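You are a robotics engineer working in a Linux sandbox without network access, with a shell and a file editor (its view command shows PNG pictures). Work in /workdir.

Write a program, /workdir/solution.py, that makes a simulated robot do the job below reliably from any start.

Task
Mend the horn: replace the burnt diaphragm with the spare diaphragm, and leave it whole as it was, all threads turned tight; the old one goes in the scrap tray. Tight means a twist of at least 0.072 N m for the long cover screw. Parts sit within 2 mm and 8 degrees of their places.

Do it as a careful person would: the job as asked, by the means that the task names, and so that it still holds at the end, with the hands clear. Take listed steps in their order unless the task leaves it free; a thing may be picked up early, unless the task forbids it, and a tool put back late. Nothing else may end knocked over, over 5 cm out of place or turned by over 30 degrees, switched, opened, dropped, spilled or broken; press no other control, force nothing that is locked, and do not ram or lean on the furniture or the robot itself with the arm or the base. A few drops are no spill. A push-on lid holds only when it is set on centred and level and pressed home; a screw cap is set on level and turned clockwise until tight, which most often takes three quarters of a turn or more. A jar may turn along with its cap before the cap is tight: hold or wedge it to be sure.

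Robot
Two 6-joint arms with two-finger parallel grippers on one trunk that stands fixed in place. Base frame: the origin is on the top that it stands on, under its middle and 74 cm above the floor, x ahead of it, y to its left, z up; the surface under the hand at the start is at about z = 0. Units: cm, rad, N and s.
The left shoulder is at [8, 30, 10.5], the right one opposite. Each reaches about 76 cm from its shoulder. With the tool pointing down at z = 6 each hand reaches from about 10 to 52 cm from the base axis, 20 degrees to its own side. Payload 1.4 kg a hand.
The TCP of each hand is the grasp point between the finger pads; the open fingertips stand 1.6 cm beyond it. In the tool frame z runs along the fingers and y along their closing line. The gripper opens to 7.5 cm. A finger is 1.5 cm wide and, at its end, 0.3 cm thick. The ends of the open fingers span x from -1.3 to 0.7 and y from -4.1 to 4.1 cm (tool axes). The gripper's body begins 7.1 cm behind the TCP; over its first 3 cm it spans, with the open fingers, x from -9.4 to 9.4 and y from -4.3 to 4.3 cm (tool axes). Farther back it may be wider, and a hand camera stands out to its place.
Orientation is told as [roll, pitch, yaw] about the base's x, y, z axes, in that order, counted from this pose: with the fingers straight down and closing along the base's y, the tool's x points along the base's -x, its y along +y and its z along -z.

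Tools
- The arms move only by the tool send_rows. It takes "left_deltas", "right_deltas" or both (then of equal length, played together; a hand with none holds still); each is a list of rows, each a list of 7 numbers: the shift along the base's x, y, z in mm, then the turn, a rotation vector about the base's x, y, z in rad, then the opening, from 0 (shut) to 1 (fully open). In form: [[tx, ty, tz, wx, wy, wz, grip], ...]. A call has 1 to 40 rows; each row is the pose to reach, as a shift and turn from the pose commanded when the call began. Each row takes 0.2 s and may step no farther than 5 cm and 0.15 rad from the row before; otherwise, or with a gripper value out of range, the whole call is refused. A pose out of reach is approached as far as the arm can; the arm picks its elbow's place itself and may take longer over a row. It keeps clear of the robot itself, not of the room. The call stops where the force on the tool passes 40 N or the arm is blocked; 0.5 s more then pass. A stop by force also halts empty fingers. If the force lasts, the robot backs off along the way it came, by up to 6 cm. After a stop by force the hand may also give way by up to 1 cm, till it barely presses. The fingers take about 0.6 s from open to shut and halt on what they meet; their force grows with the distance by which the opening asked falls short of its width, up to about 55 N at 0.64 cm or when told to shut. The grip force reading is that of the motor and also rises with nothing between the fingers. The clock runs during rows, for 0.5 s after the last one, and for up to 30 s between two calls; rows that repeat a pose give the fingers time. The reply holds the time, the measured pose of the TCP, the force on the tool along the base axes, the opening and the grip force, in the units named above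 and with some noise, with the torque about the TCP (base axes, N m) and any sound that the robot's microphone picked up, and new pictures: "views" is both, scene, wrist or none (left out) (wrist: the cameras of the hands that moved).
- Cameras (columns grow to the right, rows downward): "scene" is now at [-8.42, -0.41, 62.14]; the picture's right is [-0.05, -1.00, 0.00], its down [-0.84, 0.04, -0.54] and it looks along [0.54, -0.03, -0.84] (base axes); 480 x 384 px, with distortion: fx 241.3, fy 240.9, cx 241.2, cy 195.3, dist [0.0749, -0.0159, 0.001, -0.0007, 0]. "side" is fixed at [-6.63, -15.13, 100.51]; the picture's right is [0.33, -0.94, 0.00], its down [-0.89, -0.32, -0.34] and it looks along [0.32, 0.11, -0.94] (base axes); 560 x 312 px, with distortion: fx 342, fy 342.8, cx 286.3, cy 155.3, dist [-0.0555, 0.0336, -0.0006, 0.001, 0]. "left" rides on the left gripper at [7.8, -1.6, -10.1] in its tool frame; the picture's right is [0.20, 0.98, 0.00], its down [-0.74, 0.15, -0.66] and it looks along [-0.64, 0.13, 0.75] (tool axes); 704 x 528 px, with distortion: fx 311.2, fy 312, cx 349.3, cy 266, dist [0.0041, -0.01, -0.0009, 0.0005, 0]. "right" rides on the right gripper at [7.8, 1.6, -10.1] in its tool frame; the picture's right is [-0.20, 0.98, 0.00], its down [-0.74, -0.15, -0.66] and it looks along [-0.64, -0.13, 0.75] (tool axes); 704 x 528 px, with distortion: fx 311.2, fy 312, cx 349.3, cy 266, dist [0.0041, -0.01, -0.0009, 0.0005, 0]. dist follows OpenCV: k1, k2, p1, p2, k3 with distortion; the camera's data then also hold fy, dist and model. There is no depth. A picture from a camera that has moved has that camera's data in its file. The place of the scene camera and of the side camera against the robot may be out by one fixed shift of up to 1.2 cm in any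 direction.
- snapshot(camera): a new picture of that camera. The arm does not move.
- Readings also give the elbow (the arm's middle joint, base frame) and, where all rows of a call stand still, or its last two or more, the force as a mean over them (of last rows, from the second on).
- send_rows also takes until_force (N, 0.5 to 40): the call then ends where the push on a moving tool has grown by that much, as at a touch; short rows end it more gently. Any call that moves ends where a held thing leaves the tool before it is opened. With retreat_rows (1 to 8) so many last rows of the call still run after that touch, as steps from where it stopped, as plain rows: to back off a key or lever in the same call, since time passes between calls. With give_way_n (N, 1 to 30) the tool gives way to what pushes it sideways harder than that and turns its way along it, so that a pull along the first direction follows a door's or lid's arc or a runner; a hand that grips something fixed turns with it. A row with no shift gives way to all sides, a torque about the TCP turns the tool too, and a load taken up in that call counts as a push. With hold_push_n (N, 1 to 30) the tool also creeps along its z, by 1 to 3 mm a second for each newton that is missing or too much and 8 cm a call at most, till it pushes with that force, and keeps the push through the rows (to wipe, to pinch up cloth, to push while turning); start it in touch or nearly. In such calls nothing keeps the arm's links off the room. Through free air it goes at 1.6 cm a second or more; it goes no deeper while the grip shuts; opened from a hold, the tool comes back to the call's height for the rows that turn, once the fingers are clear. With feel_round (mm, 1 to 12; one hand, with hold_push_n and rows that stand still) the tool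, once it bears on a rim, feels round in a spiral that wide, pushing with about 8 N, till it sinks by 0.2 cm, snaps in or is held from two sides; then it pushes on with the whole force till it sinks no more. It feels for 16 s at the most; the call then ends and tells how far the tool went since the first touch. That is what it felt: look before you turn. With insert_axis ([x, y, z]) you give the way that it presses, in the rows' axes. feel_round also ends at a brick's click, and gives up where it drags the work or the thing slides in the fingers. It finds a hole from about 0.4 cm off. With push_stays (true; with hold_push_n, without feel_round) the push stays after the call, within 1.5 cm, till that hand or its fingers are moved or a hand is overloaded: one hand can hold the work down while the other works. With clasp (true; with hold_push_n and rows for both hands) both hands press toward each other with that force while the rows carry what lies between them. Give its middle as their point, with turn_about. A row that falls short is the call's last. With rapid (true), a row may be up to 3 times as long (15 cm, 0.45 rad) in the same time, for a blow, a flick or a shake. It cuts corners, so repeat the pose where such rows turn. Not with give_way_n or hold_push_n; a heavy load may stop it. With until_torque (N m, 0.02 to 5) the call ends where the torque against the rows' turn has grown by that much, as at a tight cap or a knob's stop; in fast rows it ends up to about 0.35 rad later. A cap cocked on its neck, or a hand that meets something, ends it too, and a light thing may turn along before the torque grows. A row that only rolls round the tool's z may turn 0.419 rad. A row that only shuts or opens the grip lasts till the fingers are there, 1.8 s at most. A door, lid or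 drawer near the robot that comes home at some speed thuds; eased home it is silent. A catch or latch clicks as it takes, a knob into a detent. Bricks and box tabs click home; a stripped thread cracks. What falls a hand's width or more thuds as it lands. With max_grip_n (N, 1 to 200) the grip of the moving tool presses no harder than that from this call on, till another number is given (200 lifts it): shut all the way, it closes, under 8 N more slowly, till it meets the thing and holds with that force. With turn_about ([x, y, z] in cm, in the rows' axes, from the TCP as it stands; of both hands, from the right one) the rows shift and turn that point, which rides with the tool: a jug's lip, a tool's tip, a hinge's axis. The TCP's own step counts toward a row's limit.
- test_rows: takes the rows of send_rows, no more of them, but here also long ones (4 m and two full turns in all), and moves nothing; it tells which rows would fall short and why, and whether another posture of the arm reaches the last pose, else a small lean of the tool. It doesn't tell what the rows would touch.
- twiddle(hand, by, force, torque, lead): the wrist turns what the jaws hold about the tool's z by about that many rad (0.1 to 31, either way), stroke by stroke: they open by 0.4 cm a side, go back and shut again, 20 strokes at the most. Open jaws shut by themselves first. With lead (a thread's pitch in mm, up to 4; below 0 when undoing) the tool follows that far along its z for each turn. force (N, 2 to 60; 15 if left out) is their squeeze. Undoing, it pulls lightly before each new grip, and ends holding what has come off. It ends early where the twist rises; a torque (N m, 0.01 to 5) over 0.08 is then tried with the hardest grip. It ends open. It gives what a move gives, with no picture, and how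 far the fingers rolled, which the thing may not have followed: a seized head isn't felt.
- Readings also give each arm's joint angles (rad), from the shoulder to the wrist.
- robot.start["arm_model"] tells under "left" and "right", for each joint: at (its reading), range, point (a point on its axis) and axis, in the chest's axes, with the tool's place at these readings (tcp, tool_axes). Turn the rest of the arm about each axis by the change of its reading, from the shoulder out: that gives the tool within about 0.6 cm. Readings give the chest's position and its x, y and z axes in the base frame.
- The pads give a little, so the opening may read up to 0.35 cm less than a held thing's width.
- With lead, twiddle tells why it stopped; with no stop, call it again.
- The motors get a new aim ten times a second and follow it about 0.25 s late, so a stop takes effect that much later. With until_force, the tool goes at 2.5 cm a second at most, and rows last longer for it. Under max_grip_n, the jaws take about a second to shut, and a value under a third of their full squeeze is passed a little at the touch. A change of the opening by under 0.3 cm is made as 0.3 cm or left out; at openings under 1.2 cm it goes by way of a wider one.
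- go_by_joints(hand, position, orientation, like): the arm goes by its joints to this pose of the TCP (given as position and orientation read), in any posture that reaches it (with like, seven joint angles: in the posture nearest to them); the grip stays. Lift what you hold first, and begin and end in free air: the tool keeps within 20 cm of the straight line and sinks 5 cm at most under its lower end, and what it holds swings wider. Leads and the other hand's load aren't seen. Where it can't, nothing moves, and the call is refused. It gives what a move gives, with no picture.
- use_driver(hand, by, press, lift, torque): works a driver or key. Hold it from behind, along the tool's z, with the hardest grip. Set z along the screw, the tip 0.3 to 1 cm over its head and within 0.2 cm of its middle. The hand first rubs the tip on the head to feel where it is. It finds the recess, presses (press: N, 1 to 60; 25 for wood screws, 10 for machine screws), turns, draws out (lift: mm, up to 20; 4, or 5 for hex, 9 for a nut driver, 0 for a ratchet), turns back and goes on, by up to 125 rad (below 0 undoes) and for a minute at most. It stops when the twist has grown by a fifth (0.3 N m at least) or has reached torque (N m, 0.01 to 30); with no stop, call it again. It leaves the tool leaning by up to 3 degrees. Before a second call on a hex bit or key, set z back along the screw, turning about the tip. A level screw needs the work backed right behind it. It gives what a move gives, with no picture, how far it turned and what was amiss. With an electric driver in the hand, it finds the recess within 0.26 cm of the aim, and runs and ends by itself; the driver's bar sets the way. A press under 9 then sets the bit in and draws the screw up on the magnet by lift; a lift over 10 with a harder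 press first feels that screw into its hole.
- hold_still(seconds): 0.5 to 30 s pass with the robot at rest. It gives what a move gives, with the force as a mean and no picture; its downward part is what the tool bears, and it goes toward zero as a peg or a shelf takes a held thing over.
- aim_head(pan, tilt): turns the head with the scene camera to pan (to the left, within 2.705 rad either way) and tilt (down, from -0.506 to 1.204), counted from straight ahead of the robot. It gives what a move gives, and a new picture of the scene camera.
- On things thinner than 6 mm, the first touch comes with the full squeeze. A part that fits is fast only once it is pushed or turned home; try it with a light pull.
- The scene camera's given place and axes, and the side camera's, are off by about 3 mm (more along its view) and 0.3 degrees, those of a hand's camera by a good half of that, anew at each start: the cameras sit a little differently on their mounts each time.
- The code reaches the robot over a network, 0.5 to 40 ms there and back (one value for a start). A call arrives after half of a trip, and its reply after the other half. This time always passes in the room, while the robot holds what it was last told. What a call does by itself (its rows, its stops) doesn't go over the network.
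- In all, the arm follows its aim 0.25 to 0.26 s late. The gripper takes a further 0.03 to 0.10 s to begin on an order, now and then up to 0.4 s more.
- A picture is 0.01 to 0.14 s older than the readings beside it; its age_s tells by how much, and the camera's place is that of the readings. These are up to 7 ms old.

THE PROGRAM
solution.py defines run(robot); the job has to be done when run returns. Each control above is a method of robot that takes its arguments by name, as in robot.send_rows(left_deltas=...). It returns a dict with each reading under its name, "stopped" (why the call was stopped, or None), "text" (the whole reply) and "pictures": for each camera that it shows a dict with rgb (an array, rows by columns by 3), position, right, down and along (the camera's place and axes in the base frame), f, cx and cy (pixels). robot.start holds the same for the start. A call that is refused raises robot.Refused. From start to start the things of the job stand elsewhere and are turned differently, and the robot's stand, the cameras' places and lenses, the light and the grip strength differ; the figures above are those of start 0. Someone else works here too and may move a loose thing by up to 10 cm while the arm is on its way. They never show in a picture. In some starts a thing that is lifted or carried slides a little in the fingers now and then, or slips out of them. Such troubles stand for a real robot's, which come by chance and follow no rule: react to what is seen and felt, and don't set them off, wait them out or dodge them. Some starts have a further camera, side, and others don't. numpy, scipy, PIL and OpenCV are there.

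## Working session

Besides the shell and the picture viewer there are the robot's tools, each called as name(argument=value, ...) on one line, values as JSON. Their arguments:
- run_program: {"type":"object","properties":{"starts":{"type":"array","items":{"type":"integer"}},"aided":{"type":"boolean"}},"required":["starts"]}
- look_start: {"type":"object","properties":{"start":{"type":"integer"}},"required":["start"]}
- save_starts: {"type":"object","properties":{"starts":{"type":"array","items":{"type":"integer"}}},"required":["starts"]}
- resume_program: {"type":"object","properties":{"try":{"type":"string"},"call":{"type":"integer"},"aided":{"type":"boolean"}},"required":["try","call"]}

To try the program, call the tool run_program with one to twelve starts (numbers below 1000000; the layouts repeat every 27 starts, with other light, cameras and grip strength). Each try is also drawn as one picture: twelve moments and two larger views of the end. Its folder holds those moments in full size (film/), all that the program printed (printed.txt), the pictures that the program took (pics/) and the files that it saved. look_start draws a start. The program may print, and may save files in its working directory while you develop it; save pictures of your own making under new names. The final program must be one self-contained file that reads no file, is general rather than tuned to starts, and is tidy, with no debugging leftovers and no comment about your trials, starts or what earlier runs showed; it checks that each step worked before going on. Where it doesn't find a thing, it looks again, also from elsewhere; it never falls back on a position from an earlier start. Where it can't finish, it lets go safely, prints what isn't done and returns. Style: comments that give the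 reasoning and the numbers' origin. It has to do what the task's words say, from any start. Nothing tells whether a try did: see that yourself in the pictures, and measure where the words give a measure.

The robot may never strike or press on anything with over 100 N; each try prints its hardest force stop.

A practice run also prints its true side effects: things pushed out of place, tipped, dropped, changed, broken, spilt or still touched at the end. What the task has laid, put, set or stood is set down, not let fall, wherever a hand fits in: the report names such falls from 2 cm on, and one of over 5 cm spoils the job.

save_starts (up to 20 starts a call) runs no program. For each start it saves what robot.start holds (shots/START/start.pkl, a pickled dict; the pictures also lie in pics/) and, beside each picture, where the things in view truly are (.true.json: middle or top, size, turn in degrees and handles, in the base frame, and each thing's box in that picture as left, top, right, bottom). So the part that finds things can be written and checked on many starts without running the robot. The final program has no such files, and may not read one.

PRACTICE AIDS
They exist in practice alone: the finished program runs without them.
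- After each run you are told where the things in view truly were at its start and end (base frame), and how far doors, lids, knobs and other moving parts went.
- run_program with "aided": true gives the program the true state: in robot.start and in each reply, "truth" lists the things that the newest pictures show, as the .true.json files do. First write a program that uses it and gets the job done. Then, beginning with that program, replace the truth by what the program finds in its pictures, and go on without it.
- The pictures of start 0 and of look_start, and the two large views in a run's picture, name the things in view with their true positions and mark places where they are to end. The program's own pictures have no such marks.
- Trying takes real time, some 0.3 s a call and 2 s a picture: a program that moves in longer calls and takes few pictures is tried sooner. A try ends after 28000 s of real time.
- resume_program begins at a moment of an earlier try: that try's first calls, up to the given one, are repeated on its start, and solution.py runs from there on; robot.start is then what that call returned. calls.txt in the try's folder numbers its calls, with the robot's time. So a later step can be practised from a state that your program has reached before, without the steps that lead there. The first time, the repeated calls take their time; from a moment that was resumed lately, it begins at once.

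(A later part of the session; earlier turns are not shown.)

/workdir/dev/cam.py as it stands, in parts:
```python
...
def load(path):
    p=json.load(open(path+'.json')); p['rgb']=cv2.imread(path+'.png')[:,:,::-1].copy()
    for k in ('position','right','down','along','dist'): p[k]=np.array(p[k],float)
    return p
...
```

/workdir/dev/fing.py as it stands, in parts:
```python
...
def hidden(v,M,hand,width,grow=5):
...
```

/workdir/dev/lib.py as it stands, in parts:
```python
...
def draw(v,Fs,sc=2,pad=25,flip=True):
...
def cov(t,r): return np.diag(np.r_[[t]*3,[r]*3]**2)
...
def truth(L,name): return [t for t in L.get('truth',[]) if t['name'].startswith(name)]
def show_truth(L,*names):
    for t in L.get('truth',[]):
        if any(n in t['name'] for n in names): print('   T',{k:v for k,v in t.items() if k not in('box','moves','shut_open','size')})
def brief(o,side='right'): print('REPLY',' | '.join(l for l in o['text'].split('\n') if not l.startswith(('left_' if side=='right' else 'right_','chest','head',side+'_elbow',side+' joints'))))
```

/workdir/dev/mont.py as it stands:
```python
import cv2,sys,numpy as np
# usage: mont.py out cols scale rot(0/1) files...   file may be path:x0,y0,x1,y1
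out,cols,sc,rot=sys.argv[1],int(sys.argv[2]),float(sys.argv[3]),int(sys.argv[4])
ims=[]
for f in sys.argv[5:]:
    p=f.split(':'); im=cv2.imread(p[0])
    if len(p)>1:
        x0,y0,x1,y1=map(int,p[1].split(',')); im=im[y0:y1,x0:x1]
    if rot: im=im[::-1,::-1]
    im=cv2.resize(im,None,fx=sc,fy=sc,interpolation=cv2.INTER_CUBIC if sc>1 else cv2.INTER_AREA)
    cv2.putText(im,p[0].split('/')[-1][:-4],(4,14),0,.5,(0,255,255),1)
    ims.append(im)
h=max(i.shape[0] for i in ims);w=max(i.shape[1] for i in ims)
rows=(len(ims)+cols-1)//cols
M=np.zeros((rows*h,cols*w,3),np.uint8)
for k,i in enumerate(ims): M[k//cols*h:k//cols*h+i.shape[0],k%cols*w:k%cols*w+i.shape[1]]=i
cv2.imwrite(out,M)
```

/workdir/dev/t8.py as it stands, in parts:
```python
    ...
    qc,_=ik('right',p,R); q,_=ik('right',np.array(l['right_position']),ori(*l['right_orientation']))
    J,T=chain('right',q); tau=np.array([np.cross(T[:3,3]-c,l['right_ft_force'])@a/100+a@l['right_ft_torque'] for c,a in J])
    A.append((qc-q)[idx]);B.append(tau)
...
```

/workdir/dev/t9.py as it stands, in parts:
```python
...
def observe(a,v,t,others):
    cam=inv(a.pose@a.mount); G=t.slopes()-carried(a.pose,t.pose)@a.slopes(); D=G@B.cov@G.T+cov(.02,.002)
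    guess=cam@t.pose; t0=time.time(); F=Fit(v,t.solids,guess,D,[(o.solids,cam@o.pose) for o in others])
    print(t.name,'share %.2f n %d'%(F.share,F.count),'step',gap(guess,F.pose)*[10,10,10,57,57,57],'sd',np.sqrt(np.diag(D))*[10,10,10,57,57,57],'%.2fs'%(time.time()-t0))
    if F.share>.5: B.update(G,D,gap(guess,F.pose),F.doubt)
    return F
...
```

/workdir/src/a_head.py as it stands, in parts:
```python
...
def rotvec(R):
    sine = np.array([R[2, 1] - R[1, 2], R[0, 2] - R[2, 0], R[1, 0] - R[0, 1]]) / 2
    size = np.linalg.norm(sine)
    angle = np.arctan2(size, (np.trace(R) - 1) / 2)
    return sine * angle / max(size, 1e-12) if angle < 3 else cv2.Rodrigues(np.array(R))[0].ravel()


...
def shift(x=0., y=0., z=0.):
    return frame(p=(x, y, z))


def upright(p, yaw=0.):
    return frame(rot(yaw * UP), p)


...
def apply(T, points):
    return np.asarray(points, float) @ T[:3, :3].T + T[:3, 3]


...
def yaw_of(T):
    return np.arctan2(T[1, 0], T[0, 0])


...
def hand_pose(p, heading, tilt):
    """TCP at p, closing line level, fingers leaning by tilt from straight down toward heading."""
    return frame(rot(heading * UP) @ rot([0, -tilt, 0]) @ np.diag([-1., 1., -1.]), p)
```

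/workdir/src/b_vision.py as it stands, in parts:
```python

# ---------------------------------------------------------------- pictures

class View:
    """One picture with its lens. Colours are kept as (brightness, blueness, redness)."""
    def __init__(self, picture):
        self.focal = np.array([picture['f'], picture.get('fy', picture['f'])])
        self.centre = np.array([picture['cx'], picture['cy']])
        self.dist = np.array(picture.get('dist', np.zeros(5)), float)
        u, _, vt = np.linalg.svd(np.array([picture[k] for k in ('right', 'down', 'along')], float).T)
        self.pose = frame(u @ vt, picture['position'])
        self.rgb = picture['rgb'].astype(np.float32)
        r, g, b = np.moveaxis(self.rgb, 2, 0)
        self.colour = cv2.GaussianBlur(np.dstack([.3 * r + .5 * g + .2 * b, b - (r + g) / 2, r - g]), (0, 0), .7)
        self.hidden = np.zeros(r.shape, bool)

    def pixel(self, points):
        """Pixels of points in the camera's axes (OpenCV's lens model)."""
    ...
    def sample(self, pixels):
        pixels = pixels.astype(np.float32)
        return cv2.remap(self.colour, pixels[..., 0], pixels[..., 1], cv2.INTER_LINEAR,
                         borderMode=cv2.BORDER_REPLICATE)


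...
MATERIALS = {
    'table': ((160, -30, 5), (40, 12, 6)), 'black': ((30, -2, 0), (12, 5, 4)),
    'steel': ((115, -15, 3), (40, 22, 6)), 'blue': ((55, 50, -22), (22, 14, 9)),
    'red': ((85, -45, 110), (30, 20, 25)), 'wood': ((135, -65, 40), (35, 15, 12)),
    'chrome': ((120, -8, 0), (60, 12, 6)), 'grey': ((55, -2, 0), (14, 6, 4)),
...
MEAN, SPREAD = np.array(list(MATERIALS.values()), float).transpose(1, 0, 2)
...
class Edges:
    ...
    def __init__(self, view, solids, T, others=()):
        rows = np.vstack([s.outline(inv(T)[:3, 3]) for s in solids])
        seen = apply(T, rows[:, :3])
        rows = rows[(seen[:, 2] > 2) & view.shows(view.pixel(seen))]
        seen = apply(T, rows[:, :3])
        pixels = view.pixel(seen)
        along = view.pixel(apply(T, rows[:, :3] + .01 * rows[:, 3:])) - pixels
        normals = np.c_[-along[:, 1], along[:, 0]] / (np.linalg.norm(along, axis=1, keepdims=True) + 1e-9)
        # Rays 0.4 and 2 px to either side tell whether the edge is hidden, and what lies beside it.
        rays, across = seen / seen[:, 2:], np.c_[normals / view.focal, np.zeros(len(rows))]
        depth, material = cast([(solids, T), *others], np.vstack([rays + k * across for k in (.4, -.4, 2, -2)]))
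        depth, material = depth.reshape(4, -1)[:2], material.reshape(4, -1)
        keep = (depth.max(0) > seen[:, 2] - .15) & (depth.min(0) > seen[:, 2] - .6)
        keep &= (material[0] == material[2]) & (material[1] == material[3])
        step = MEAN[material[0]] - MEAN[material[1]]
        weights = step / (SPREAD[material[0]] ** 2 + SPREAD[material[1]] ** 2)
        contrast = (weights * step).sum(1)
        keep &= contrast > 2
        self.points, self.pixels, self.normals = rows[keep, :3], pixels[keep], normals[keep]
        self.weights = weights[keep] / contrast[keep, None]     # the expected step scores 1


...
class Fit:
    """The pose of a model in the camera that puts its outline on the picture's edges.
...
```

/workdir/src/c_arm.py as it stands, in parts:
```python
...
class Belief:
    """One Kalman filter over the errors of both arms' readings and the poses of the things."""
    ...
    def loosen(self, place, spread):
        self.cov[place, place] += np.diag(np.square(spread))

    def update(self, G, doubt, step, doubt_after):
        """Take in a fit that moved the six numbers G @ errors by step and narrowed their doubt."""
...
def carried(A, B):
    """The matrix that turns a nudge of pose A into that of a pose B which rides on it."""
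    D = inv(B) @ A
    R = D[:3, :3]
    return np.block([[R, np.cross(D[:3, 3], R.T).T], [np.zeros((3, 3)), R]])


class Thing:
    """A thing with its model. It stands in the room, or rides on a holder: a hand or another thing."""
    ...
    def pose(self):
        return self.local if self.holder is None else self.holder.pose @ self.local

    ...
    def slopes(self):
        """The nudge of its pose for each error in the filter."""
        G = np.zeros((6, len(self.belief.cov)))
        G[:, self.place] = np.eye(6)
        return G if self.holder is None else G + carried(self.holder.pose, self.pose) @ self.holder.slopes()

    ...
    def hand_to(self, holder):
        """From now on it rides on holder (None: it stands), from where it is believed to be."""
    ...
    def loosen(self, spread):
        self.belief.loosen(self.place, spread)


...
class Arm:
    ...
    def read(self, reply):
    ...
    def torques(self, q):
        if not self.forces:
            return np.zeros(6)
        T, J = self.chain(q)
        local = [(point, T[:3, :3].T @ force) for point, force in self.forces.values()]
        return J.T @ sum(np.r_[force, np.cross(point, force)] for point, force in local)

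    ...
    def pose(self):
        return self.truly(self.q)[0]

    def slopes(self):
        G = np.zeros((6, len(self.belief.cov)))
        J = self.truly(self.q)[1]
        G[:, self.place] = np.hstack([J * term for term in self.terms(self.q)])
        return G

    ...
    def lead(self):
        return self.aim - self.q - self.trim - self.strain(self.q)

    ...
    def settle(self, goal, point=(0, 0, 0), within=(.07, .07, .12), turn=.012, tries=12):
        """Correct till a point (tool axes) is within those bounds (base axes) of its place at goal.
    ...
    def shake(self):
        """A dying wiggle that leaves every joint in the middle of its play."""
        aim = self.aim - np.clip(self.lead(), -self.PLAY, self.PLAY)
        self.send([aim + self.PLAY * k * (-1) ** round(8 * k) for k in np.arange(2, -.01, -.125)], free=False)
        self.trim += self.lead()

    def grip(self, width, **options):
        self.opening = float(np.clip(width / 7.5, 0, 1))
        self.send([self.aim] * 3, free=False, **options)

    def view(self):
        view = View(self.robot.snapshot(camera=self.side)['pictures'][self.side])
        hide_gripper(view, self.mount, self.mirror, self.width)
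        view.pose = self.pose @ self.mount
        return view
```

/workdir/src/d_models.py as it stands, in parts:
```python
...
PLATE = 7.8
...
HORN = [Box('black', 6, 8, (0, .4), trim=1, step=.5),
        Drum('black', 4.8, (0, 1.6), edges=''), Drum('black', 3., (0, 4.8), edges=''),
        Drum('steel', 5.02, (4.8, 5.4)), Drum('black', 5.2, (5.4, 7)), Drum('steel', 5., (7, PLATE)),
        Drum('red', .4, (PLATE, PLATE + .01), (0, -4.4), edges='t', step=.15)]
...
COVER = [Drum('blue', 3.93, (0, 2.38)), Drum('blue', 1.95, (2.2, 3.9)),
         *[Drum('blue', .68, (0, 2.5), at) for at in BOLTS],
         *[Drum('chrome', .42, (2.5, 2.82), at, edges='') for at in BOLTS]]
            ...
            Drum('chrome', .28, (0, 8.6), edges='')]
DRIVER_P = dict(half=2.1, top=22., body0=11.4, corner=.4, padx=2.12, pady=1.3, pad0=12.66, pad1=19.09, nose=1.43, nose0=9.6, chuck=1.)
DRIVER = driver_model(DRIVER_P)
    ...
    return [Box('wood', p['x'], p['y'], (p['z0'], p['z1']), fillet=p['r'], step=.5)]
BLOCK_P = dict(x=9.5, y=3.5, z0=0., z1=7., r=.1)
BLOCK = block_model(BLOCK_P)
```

View /workdir/v/a.png

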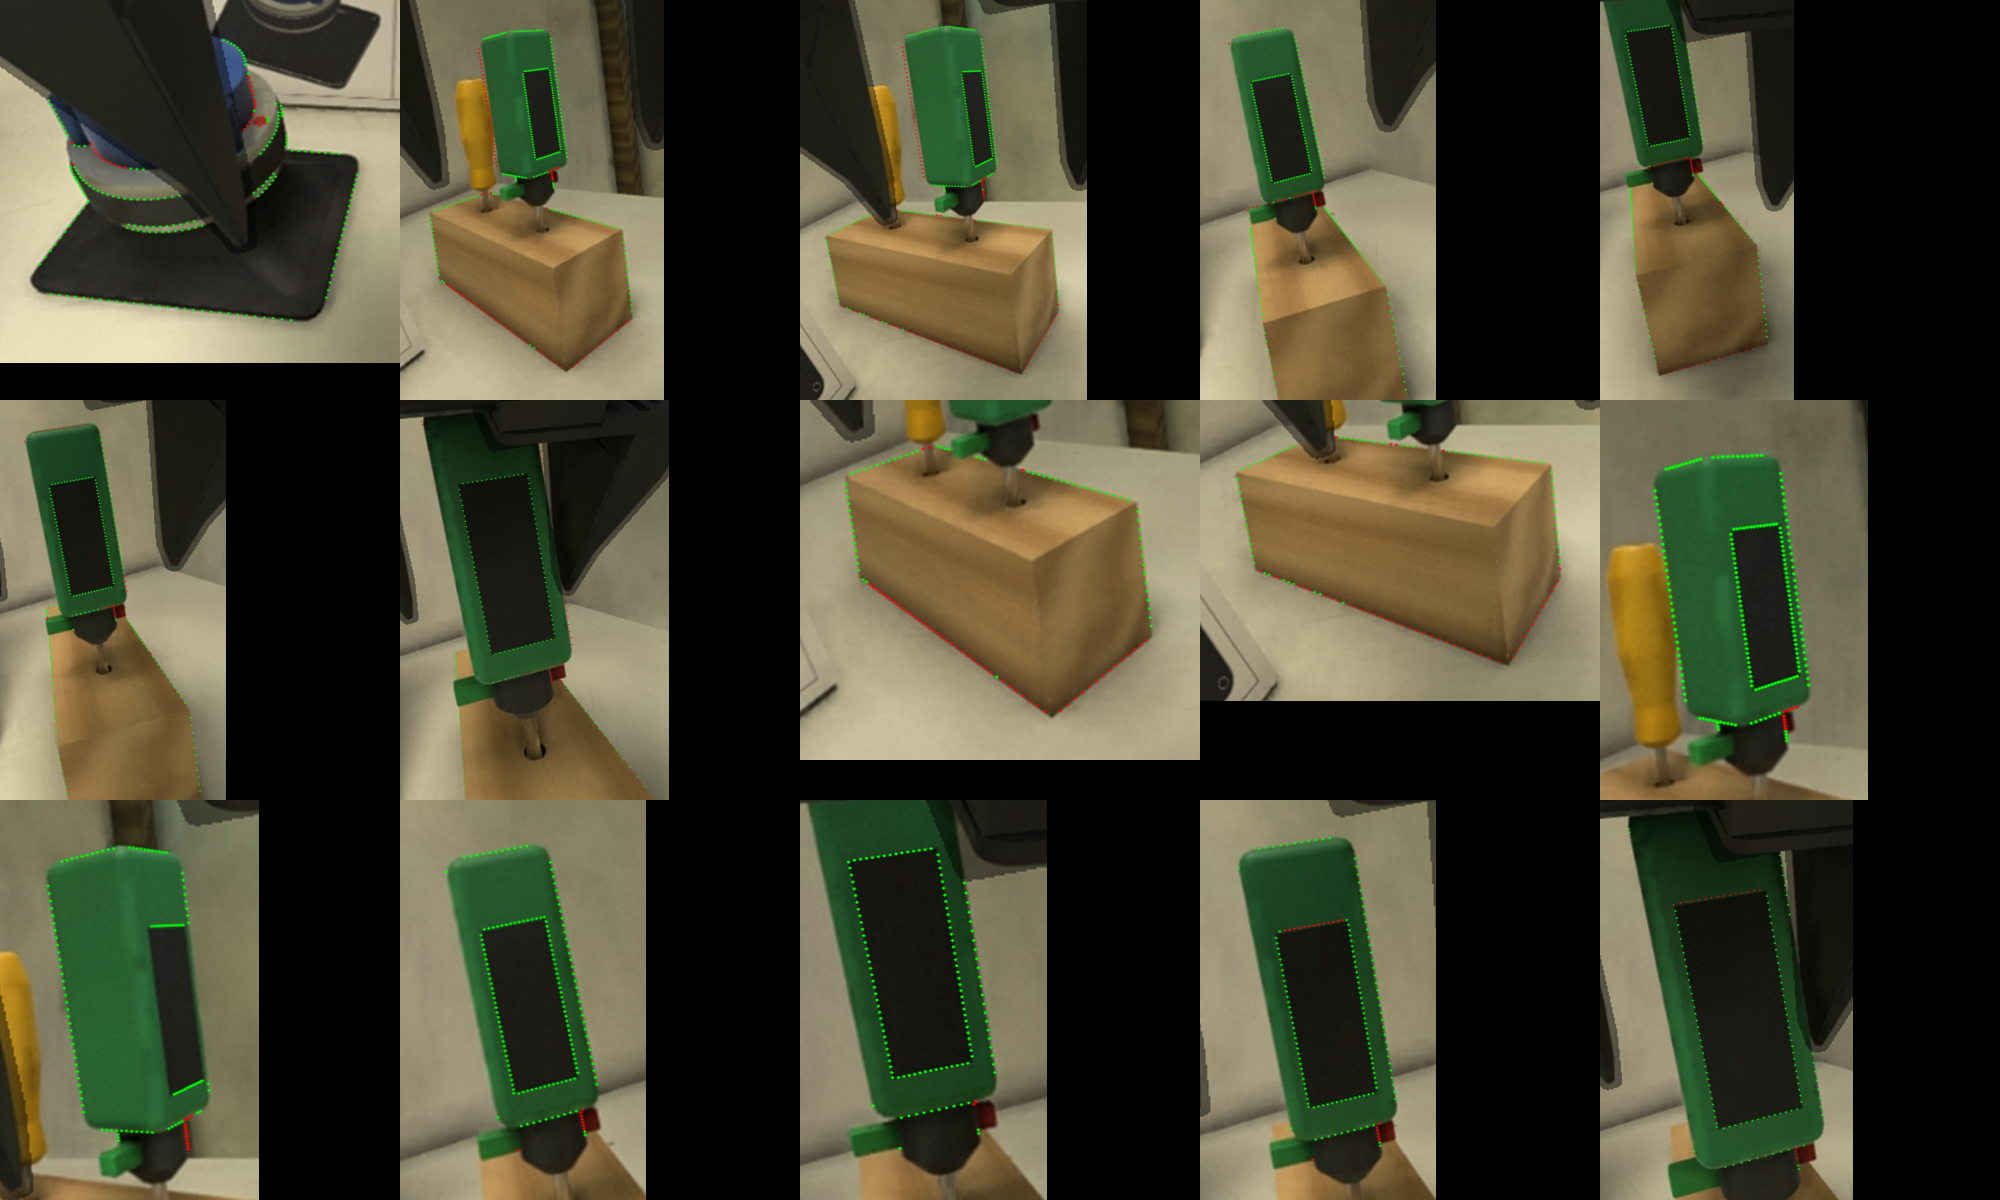

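```bash
cd /workdir && cat >> dev/t9.py <<'E'
v=V[1]; T=O[1][0][1]
for P in ([0,3.5,0],[-9.5,0,0],[0,-3.5,7]):
    uv=v.pixel(apply(T,P)); print(P); print(v.sample(np.array([[uv+[0,k] for k in range(-8,9)]]))[0].T.round())
E
python3 dev/t9.py | tail -12
```

```text
[0, 3.5, 0]
[[117. 117. 116. 113. 110. 105. 101.  95.  78.  58.  50.  52.  55.  58.  61.  64.  66.]
 [-30. -30. -29. -28. -28. -27. -26. -25. -26. -28. -30. -31. -33. -35. -37. -38. -40.]
 [  8.   8.   8.   8.   8.   8.   8.   8.  10.  12.  15.  17.  18.  19.  19.  19.  20.]]
[-9.5, 0, 0]
[[ 89.  88.  87.  85.  85.  85.  83.  80.  76.  72.  68.  65.  64.  64.  64.  65.  68.]
 [-21. -21. -21. -21. -21. -21. -21. -22. -23. -24. -26. -28. -29. -30. -31. -31. -32.]
 [  6.   6.   6.   6.   7.   7.   7.   8.   9.  10.  11.  12.  13.  14.  15.  15.  15.]]
[0, -3.5, 7]
[[ 77.  77.  76.  75.  74.  72.  72.  79.  97. 114. 121. 116.  97.  65.  37.  23.  19.]
 [-42. -43. -43. -43. -43. -42. -41. -39. -35. -31. -28. -25. -22. -18. -14. -11.  -9.]
 [ 21.  21.  21.  22.  22.  22.  20.  17.  14.  11.   8.   6.   5.   5.   4.   2.  -3.]]
```

```bash
cd /workdir && ls runs/006_start0/pics/*.png && python3 dev/mont.py v/a.png 3 0.9 1 $(ls runs/006_start0/pics/*left.png | grep -v 000_ | head -6) && python3 dev/mont.py v/b.png 2 2.5 0 runs/009_start0/pics/023_scene.png:60,0,480,300 runs/009_start0/pics/024_scene.png:60,0,480,300
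```

```text
runs/006_start0/pics/000_left.png
runs/006_start0/pics/000_right.png
runs/006_start0/pics/000_scene.png
runs/006_start0/pics/000_side.png
runs/006_start0/pics/003_left.png
runs/006_start0/pics/005_left.png
runs/006_start0/pics/007_left.png
runs/006_start0/pics/010_left.png
```

View /workdir/v/a.png

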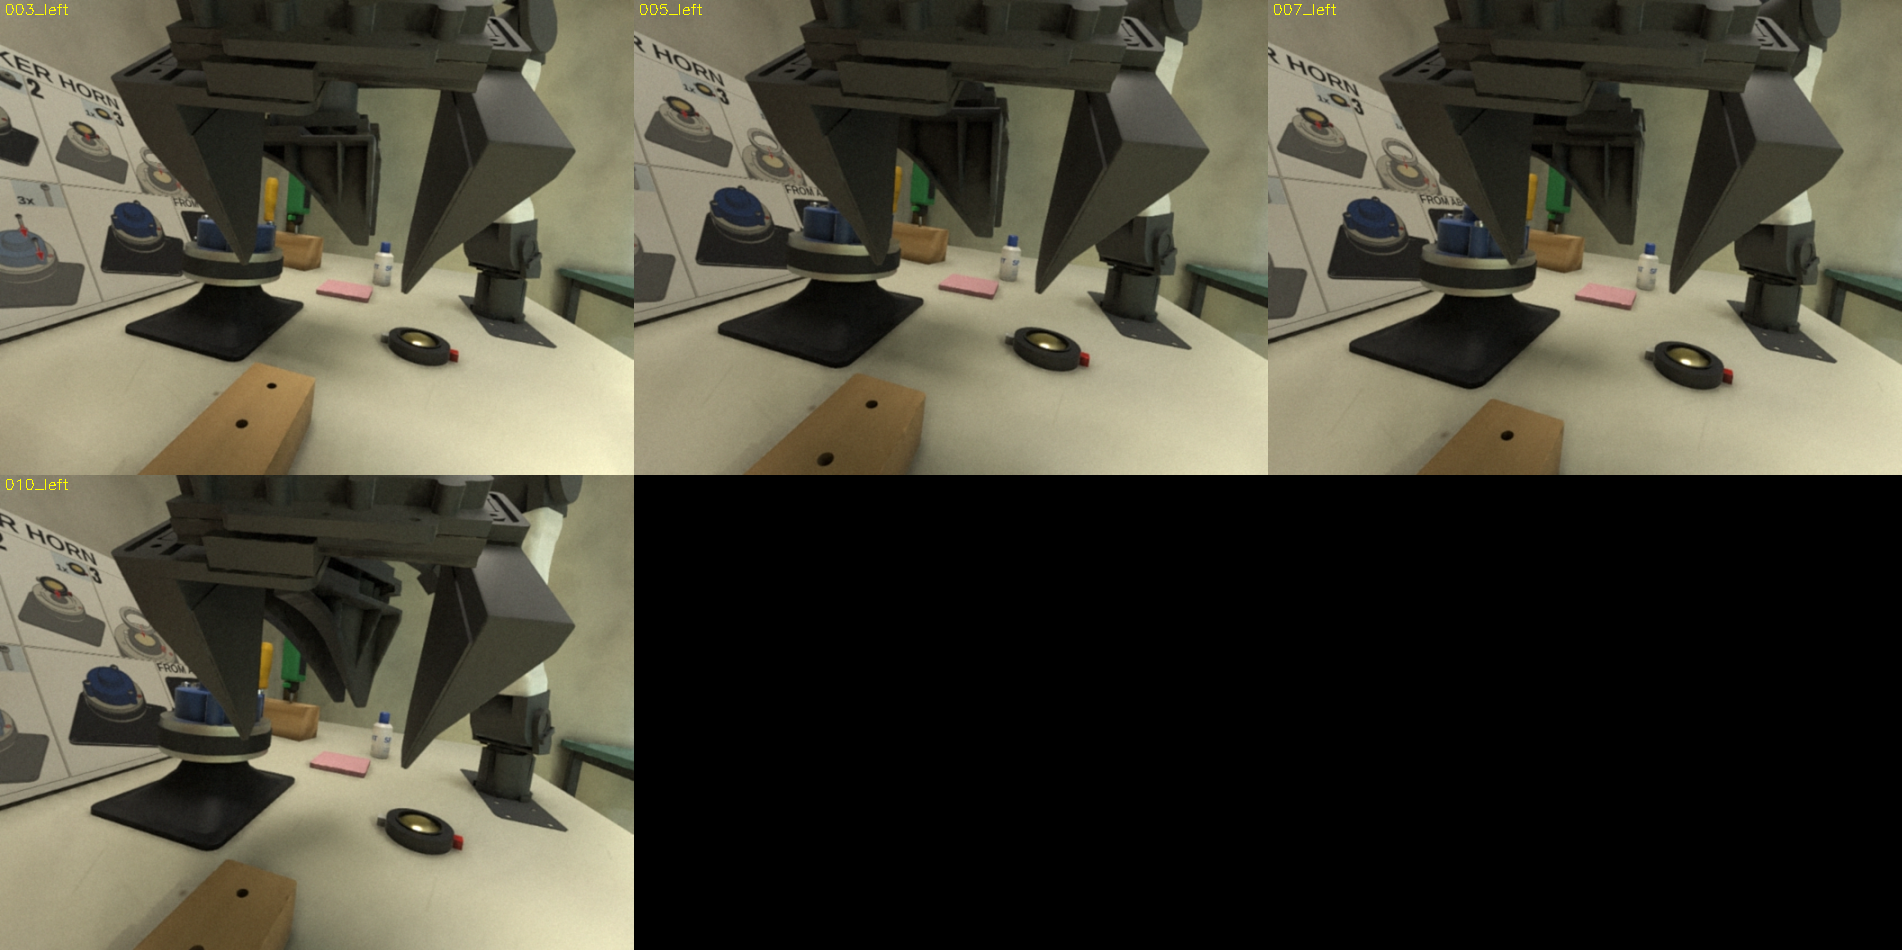

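View /workdir/v/b.png

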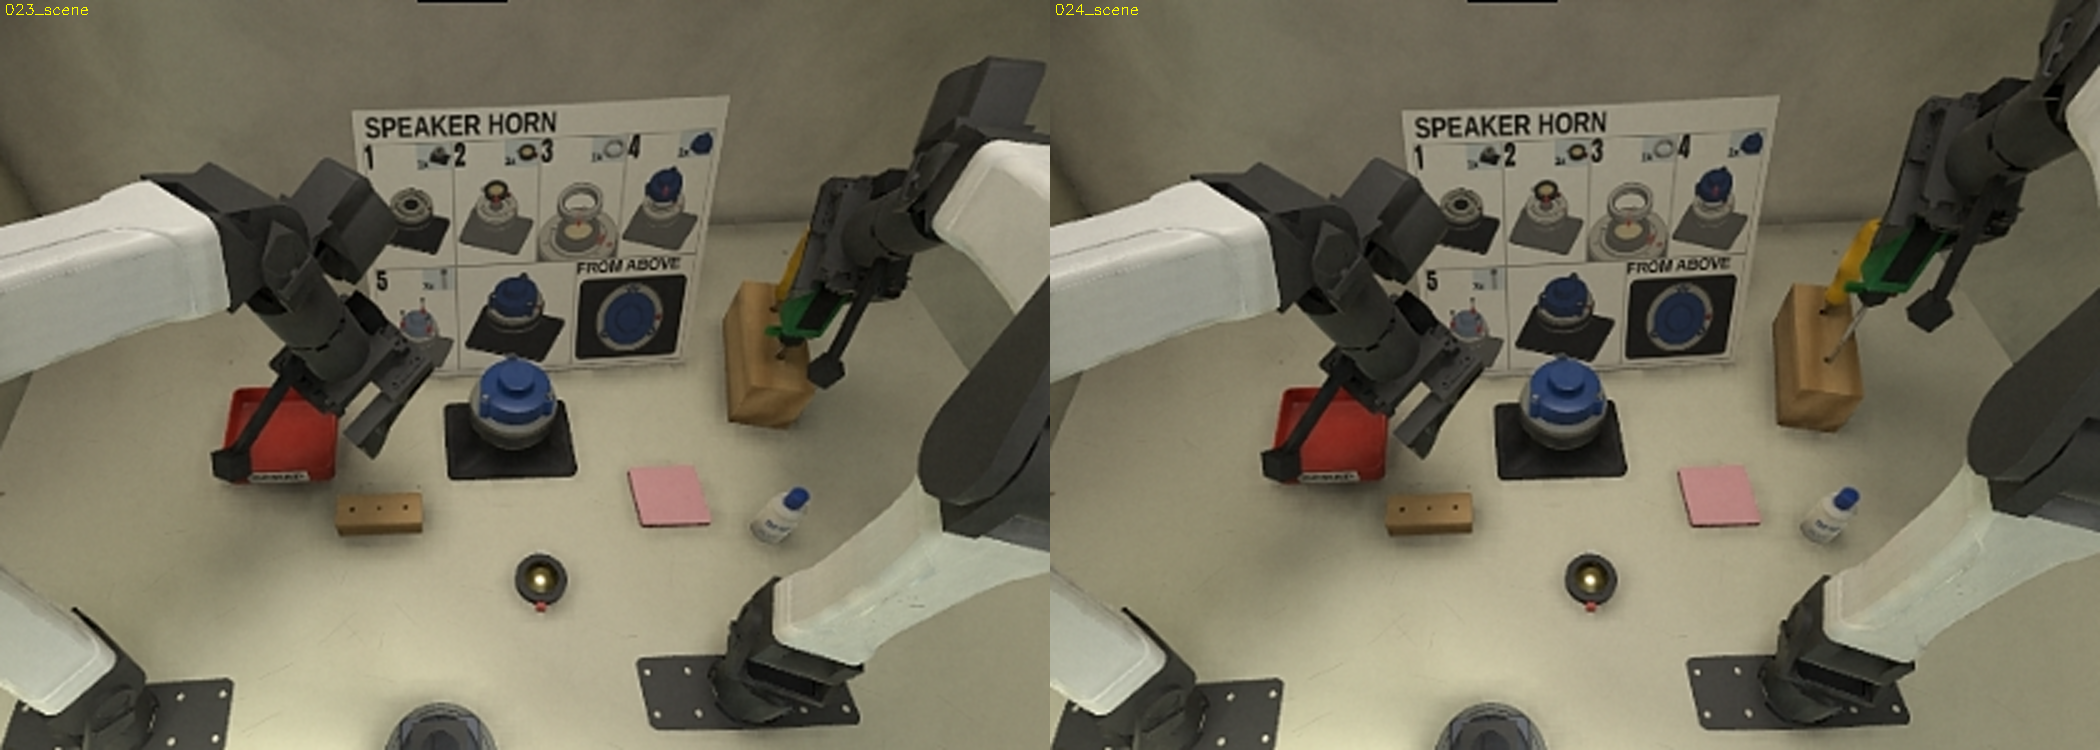

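```bash
cd /workdir && python3 - <<'E'
s=open('src/d_models.py').read()
s=s.replace("DRIVER_P = dict(half=2.1, top=22., body0=11.4, corner=.4, padx=2.12,","DRIVER_P = dict(half=2.09, top=22., body0=11.22, corner=.6, padx=2.11,")
s=s.replace("BLOCK_P = dict(x=9.5, y=3.5, z0=0., z1=7., r=.1)","BLOCK_P = dict(x=9.5, y=3.5, z0=0., z1=7., r=0.)")
open('src/d_models.py','w').write(s)
s=open('src/b_vision.py').read()
s=s.replace("'wood': ((135, -65, 40), (35, 15, 12))","'wood': ((105, -54, 28), (30, 12, 6))").replace("'table': ((160, -30, 5), (40, 12, 6))","'table': ((150, -30, 6), (40, 11, 4))")
s=s.replace("""        self.weights = weights[keep] / contrast[keep, None]     # the expected step scores 1
""","""        # The expected step scores 1; in shade, where all steps are smaller, they count for more.
        expected = (MEAN[material[0], 0] + MEAN[material[1], 0])[keep] / 2
        light = view.light[tuple(np.round(self.pixels).astype(int).T[::-1])]
        self.weights = weights[keep] * (np.clip((expected + 25) / (light + 25), .8, 1.7) / contrast[keep])[:, None]
""")
s=s.replace("""        self.hidden = np.zeros(r.shape, bool)
""","""        self.light = cv2.blur(self.colour[..., 0], (9, 9))
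        self.hidden = np.zeros(r.shape, bool)
""")
open('src/b_vision.py','w').write(s)
E
cat > dev/exj.py <<'E'
from lib import *
class Rec:
    """robot proxy that logs replies with pictures"""
    def __init__(s,r): s.r=r; s.start=r.start; s.Refused=r.Refused; s.log=[]; s.last=r.start; s.n=0
    def __getattr__(s,k):
        if k.startswith('__') or k=='r': raise AttributeError(k)
        f=getattr(s.r,k)
        def g(**kw):
            o=f(**kw); s.last={**s.last,**o}; s.n+=1
            if o.get('stopped'): print('STOPPED',k,o['stopped'])
            return o
        return g
def finger_hulls(w):
    out=[]
    for s in (1,-1):
        out.append(np.array([[.7,s*w/2,2],[.7,s*(w/2+.3),2],[-.8,s*w/2,1.8],[-.8,s*(w/2+.3),1.8],[.7,s*w/2,-7],[.7,s*(w/2+2.5),-7],[.7,s*(w/2+2.5),-5],[-8.5,s*w/2,-6],[-8.5,s*(w/2+2.5),-7]]))
    out.append(np.array(list(itertools.product((-9.4,1),(-4.4,4.4),(-7,-12)))))
    return out
class J:
    def __init__(s,robot,state=None):
        s.robot=Rec(robot); s.pics=[]; s.k=0
        if state:
            s.__dict__.update(pickle.load(open(state,'rb')))
            for a in s.arms.values(): a.robot=s.robot
            return
        s.B=Belief(); s.arms={h:Arm(s.robot,s.B,h) for h in ('left','right')}; s.things={}
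    def thing(s,name,solids,pose,spread,holder=None):
        t=s.things[name]=Thing(s.B,name,solids); t.put(pose,spread,holder); return t
    def save(s,name):
        for a in s.arms.values(): a.robot=None
        pickle.dump(dict(B=s.B,arms=s.arms,things=s.things),open(name,'wb')); print('saved',name,'t',s.robot.last['t'],'calls',s.robot.n)
        for a in s.arms.values(): a.robot=s.robot
    def see(s,a,*names,need=.5):
        v=a.view(); Fs=[]; o=[b for b in s.arms.values() if b is not a][0]
        m=np.zeros(v.hidden.shape,np.uint8)
        for P in finger_hulls(o.width):
            C=apply(inv(v.pose)@o.pose,P)
            if C[:,2].min()>3: cv2.fillConvexPoly(m,cv2.convexHull(v.pixel(C).round().astype(np.int32)),1)
        v.hidden|=cv2.dilate(m,np.ones((9,9)))>0
        for n in names:
            t=s.things[n]; cam=inv(a.pose@a.mount); G=t.slopes()-carried(a.pose,t.pose)@a.slopes(); D=G@s.B.cov@G.T+cov(.02,.002)
            guess=cam@t.pose; F=Fit(v,t.solids,guess,D,[(x.solids,cam@x.pose) for x in s.things.values() if x is not t and x.local is not None])
            print(' see',s.k,a.side,n,'share %.2f n %d'%(F.share,F.count),'step',gap(guess,F.pose)*[10,10,10,57,57,57],'sd',np.sqrt(np.diag(D))*[10,10,10,57,57,57])
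            if F.share>need: s.B.update(G,D,gap(guess,F.pose),F.doubt)
            Fs.append(F)
        cv2.imwrite('fit%02d.png'%s.k,draw(v,Fs,sc=1.5,pad=60))
        cam=inv(a.pose@a.mount)
        pickle.dump(dict(rgb=v.rgb.astype(np.uint8),pic={k:x for k,x in s.robot.last['pictures'][a.side].items() if k!='rgb'},hidden=v.hidden,cam=inv(cam),poses={n:cam@t.pose for n,t in s.things.items() if t.local is not None},truth=s.robot.last.get('truth'),side=a.side,width=a.width,mount=a.mount),open('view%02d.pkl'%s.k,'wb'))
        s.k+=1; return Fs
    def where(s,a,tag='',goal=None):
        L=s.robot.last; e='' if goal is None else 'miss %s'%(np.r_[10*(a.pose[:3,3]-goal[:3,3]),57*rotvec(a.pose[:3,:3]@goal[:3,:3].T)])
        print(tag,a.side,'t',L['t'],'n',s.robot.n,a.pose[:3,3],e,'lead',(a.lead()*1e3).round(),'trim',(a.trim*1e3).round(),'F',L[a.side+'_ft_force'],'w',a.width)
def load_view(f):
    d=pickle.load(open(f,'rb')); v=View({**d['pic'],'rgb':d['rgb']}); v.hidden=d['hidden']; v.d=d; return v
E
cat > solution.py <<'E'
import sys; sys.path.insert(0,'/workdir/dev')
from exj import *
def run(robot):
    j=J(robot); R,L=j.arms['right'],j.arms['left']; S=robot.start
    h=truth(S,'speaker horn')[0]['centre']; d=truth(S,'electric cross screwdriver shaft')[0]['pivot']; b=truth(S,'tool block')[0]
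    horn=j.thing('horn',HORN,upright([h[0],h[1],0]),[.05,.05,.02,.002,.002,.005])
    cover=j.thing('cover',COVER,horn.pose@shift(z=PLATE),[.03,.03,.02,.003,.003,.01],horn)
    blk=j.thing('block',BLOCK,upright([*b['centre'][:2],0],np.radians(b['yaw'])),[.5,.5,.02,.002,.002,.05])
    drv=j.thing('driver',DRIVER,upright(d,np.radians(b['yaw'])),[.1,.1,.05,.02,.02,.05],blk)
    H=horn.pose[:3,3]; t45=np.radians(45)
    for a in (R,L): a.shake(); j.where(a,'shake')
    R.go(hand_pose([31,-22,16],.5,.3)); j.where(R); j.see(R,'horn','cover')
    R.go(hand_pose(H+[-2.2,-3.3,27],.5,t45)); R.shake(); j.where(R,'empty'); o=j.robot.hold_still(seconds=3); brief(o)
    print('q',R.q*1000,'aim-q',(R.aim-R.q)*1000)
    R.go(hand_pose(H+[-7,-6,18],.5,t45*.8)); j.see(R,'horn','cover')
    yaw=yaw_of(drv.pose); u=np.array([np.cos(yaw),np.sin(yaw),0]); D=drv.pose[:3,3]
    R.go(hand_pose(D-9*u+[0,8,17],yaw-.7,t45)); j.see(R,'block','driver')
    R.go(hand_pose(D-9*u+[0,0,15],yaw,t45*.9)); j.see(R,'block','driver')
    hold=hand_pose([.7,0,16.4],0,t45)
    R.go(drv.pose@shift(x=-4)@hold); j.see(R,'block','driver')
    R.go(drv.pose@hold,pace=1); j.where(R,'at',drv.pose@hold); j.see(R,'block','driver')
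    print(R.settle(drv.pose@hold)); j.where(R,'settled',drv.pose@hold)
    R.grip(0); j.where(R,'gripped'); drv.hand_to(R); drv.loosen([.15,.15,.05,.01,.01,.02]); j.see(R,'driver','block')
    show_truth(j.robot.last,'electric','block')
    base=upright(drv.pose[:3,3],yaw_of(drv.pose)); com=apply(drv.local,[0,0,15.5])
    for k,z in enumerate((.3,.6,1.5,3,5,7,8.5)):
        R.forces['weight']=(com,UP*4.5*min(1,(k+1)/2))
        g=base@shift(z=z)@inv(drv.local); R.go(g,pace=1); j.where(R,'lift',g); print('   tip',drv.pose[:3,3],np.degrees(rotvec(drv.pose[:3,:3])))
    j.see(R,'driver'); show_truth(j.robot.last,'electric','block')
    R.go(shift(z=4.5)@R.pose); R.go(hand_pose(H+[-8,-15,29],.2,t45),hand_pose(H+[-2.2,-3.3,29],.5,t45),hand_pose(H+[-2.2,-3.3,28],.5,t45)); R.shake(); j.where(R,'loaded'); o=j.robot.hold_still(seconds=3); brief(o)
    print('q',R.q*1000,'aim-q',(R.aim-R.q)*1000,'torques',R.torques(R.q))
    j.see(R,'driver')
    def tip(): 
        t=truth(j.robot.last,'electric cross screwdriver shaft')
        print('TIP',drv.pose[:3,3],drv.pose[:3,2]*57,'truth',t and (t[0]['pivot'],np.array(t[0]['axis'])*57),'horn',horn.pose[:3,3])
    tip()
    for az,r in ((-1.7,14),(-1.15,14),(-.6,14)):
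        L.go(hand_pose(H+[-r*np.cos(az),-r*np.sin(az),16.5],az,t45)); j.see(L,'horn','cover','driver'); tip()
    j.save('s1.pkl')
E
```

```text
(no output)
```

run_program(starts=[0], aided=true)

```text
start 0: the program ran to its end; ended at 59 s after 39 calls; force stops 0; side effects: hn drivers power is still touched; picture: runs/011_start0/film.png
truly, at the start (base frame, cm): spare diaphragm middle [18.2, -11.6, 0.8], turned 173.0 degrees; blue driver cover middle [38.2, -10.0, 9.8], turned -90.0 degrees; scrap top [38.8, 18.0, 0.4], turned -90.0 degrees; way bar (green end pushed in: it drives in; red: o middle [43.6, -42.7, 10.8], slid to -0.5 (shut -0.5, open 0.5); electric cross screwdriver middle [43.6, -43.1, 15.9], turned -13.0 degrees; electric cross screwdriver shaft middle [43.5, -43.2, 5.5], turned to 0.1 degrees (shut 0.0, open 360.0); scrap tray middle [38.8, 18.0, 1.5], turned -90.0 degrees; pink packing pad middle [28.3, -28.0, 0.4], turned -90.0 degrees; tool block middle [47.6, -44.2, 3.5], turned -13.0 degrees; cross screwdriver middle [51.6, -45.1, 10.1], turned -13.0 degrees; spirit bottle middle [23.3, -38.0, 4.1], turned -91.0 degrees; speaker horn middle [37.8, -10.0, 4.2], turned -90.0 degrees; leaflet middle [58.5, -14.1, 13.3], turned -89.0 degrees; screw block middle [26.8, 6.0, 1.3], turned -90.0 degrees
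truly, at the end (base frame, cm): spare diaphragm middle [18.2, -11.6, 0.8], turned 173.0 degrees; blue driver cover middle [38.2, -10.0, 9.8], turned -90.0 degrees; long cover screw middle [41.9, -10.0, 9.0], turned -90.0 degrees; long cover screw middle [35.8, -6.4, 9.0], turned -90.0 degrees; long cover screw middle [35.8, -13.6, 9.0], turned -90.0 degrees; scrap top [38.8, 18.0, 0.4], turned -90.0 degrees; electric cross screwdriver middle [34.2, -13.5, 26.5], turned 30.0 degrees; way bar (green end pushed in: it drives in; red: o middle [33.8, -13.2, 21.4], slid to -0.5 (shut -0.5, open 0.5); electric cross screwdriver shaft middle [34.0, -13.7, 16.1], turned to 0.1 degrees (shut 0.0, open 360.0); screw block middle [26.8, 6.0, 1.3], turned -90.0 degrees; speaker horn middle [37.8, -10.0, 4.2], turned -90.0 degrees; scrap tray middle [38.8, 18.0, 1.5], turned -90.0 degrees; leaflet middle [58.5, -14.1, 13.3], turned -89.0 degrees; pink packing pad middle [28.3, -28.0, 0.4], turned -90.0 degrees; spirit bottle middle [23.3, -38.0, 4.1], turned -91.0 degrees; cross screwdriver middle [51.5, -45.1, 10.1], turned -13.0 degrees
truly, parts that move: way bar (green end pushed in: it drives in; red: o slides from -5 (shut) to 5 (open) mm: -5 at the start, -5 to -5 on the way, -5 at the end; electric cross screwdriver shaft turns from 0 (shut) to 360 (open) degrees: 0.1 at the start, 0.1 to 0.1 on the way, 0.1 at the end
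': [47.5, -44.2, 3.5], 'yaw': -13.0, 'tilt': 0, 'foot_top_z': [0.0, 7.0]}
   T {'name': 'screw block', 'centre': [26.8, 6.0, 1.3], 'yaw': -90.0, 'tilt': 0, 'foot_top_z': [0.0, 2.6]}
loaded right t 47.4 n 31 [ 35.24 -13.16  27.87]  lead [0. 0. 0. 0. 0. 0.] trim [ -5.   0.  14. -30.  -4.  -3.] F [1.1, 1.2, 0.0] w 4.16
REPLY t: 50.9 | right_position: [35.01, -12.48, 28.5] | right_orientation: [0.031, -0.813, 0.496] | right_ft_force: [1.5, 1.1, -1.3] | right_mean force: [0.87, 1.12, -0.92] | right_ft_torque: [0.0, 0.03, -0.04] | right_gripper_width: 4.16 | right_finger_force: 54.9 | right_joint angles: [0.541, -0.187, 0.0, 1.513, 1.0, 1.571, 0.031]
q [ 539.54 -187.15 1513.47 1000.02 1571.53   30.58] aim-q [ -5.46 -17.12  -6.61 -45.26  -4.28  -2.58] torques [  -0.   -139.6  -161.7   -61.28   -0.51    0.54]
 see 8 right driver share 0.96 n 104 step [ 0.21 -0.   -0.    0.02 -0.08  0.07] sd [0.86 0.3  0.26 0.16 0.36 0.3 ]
TIP [ 34.32 -13.74  11.32] [ 0.49  0.47 57.  ] truth ([34.0, -13.8, 11.2], array([ 0.57,  1.14, 57.  ])) horn [37.77 -9.99  0.  ]
 see 9 left horn share 0.99 n 214 step [-1.6  -4.73  0.77 -0.21  1.31  2.07] sd [21.56 16.07 17.7   2.73  3.74  2.44]
 see 9 left cover share 0.70 n 83 step [-0.1   0.12  0.34 -0.22 -0.06  0.03] sd [0.41 0.49 0.46 0.34 0.24 0.38]
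 see 9 left driver share 0.88 n 67 step [-5.04  1.65 -2.08 -0.    0.35  0.53] sd [3.22 2.12 4.18 0.32 0.84 0.51]
TIP [ 33.79 -13.82  11.14] [ 0.86  0.71 56.99] truth ([34.0, -13.8, 11.2], array([ 0.57,  1.14, 57.  ])) horn [37.76 -9.99  0.  ]
 see 10 left horn share 0.98 n 202 step [ 2.43 -0.22  2.44 -0.32  0.34  1.05] sd [5.65 4.75 8.13 0.83 1.03 0.78]
 see 10 left cover share 0.58 n 65 step [ 0.04  0.04  0.3  -0.06 -0.01 -0.05] sd [0.4  0.46 0.39 0.24 0.22 0.36]
 see 10 left driver share 0.96 n 45 step [ 0.57 -0.11 -0.24  0.06  0.02  0.08] sd [1.16 1.3  0.55 0.28 0.35 0.39]
TIP [ 33.82 -13.77  11.13] [ 0.83  0.7  56.99] truth ([34.0, -13.8, 11.2], array([ 0.57,  1.14, 57.  ])) horn [37.76 -9.99  0.  ]
 see 11 left horn share 0.98 n 211 step [-0.21  0.39  0.82  0.29  0.07 -0.27] sd [2.35 1.92 1.39 0.34 0.4  0.48]
 see 11 left cover share 0.42 n 49 step [ 0.02 -0.08 -0.03 -0.04  0.01  0.01] sd [0.38 0.37 0.35 0.21 0.21 0.34]
 see 11 left driver share 1.00 n 20 step [ 0.15  0.32  0.39 -0.05  0.04  0.04] sd [0.84 1.03 0.52 0.26 0.31 0.34]
TIP [ 33.84 -13.71  11.15] [ 0.88  0.72 56.99] truth ([34.0, -13.8, 11.2], array([ 0.57,  1.14, 57.  ])) horn [37.76 -9.99 -0.  ]
saved s1.pkl t 59.3 calls 39
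```

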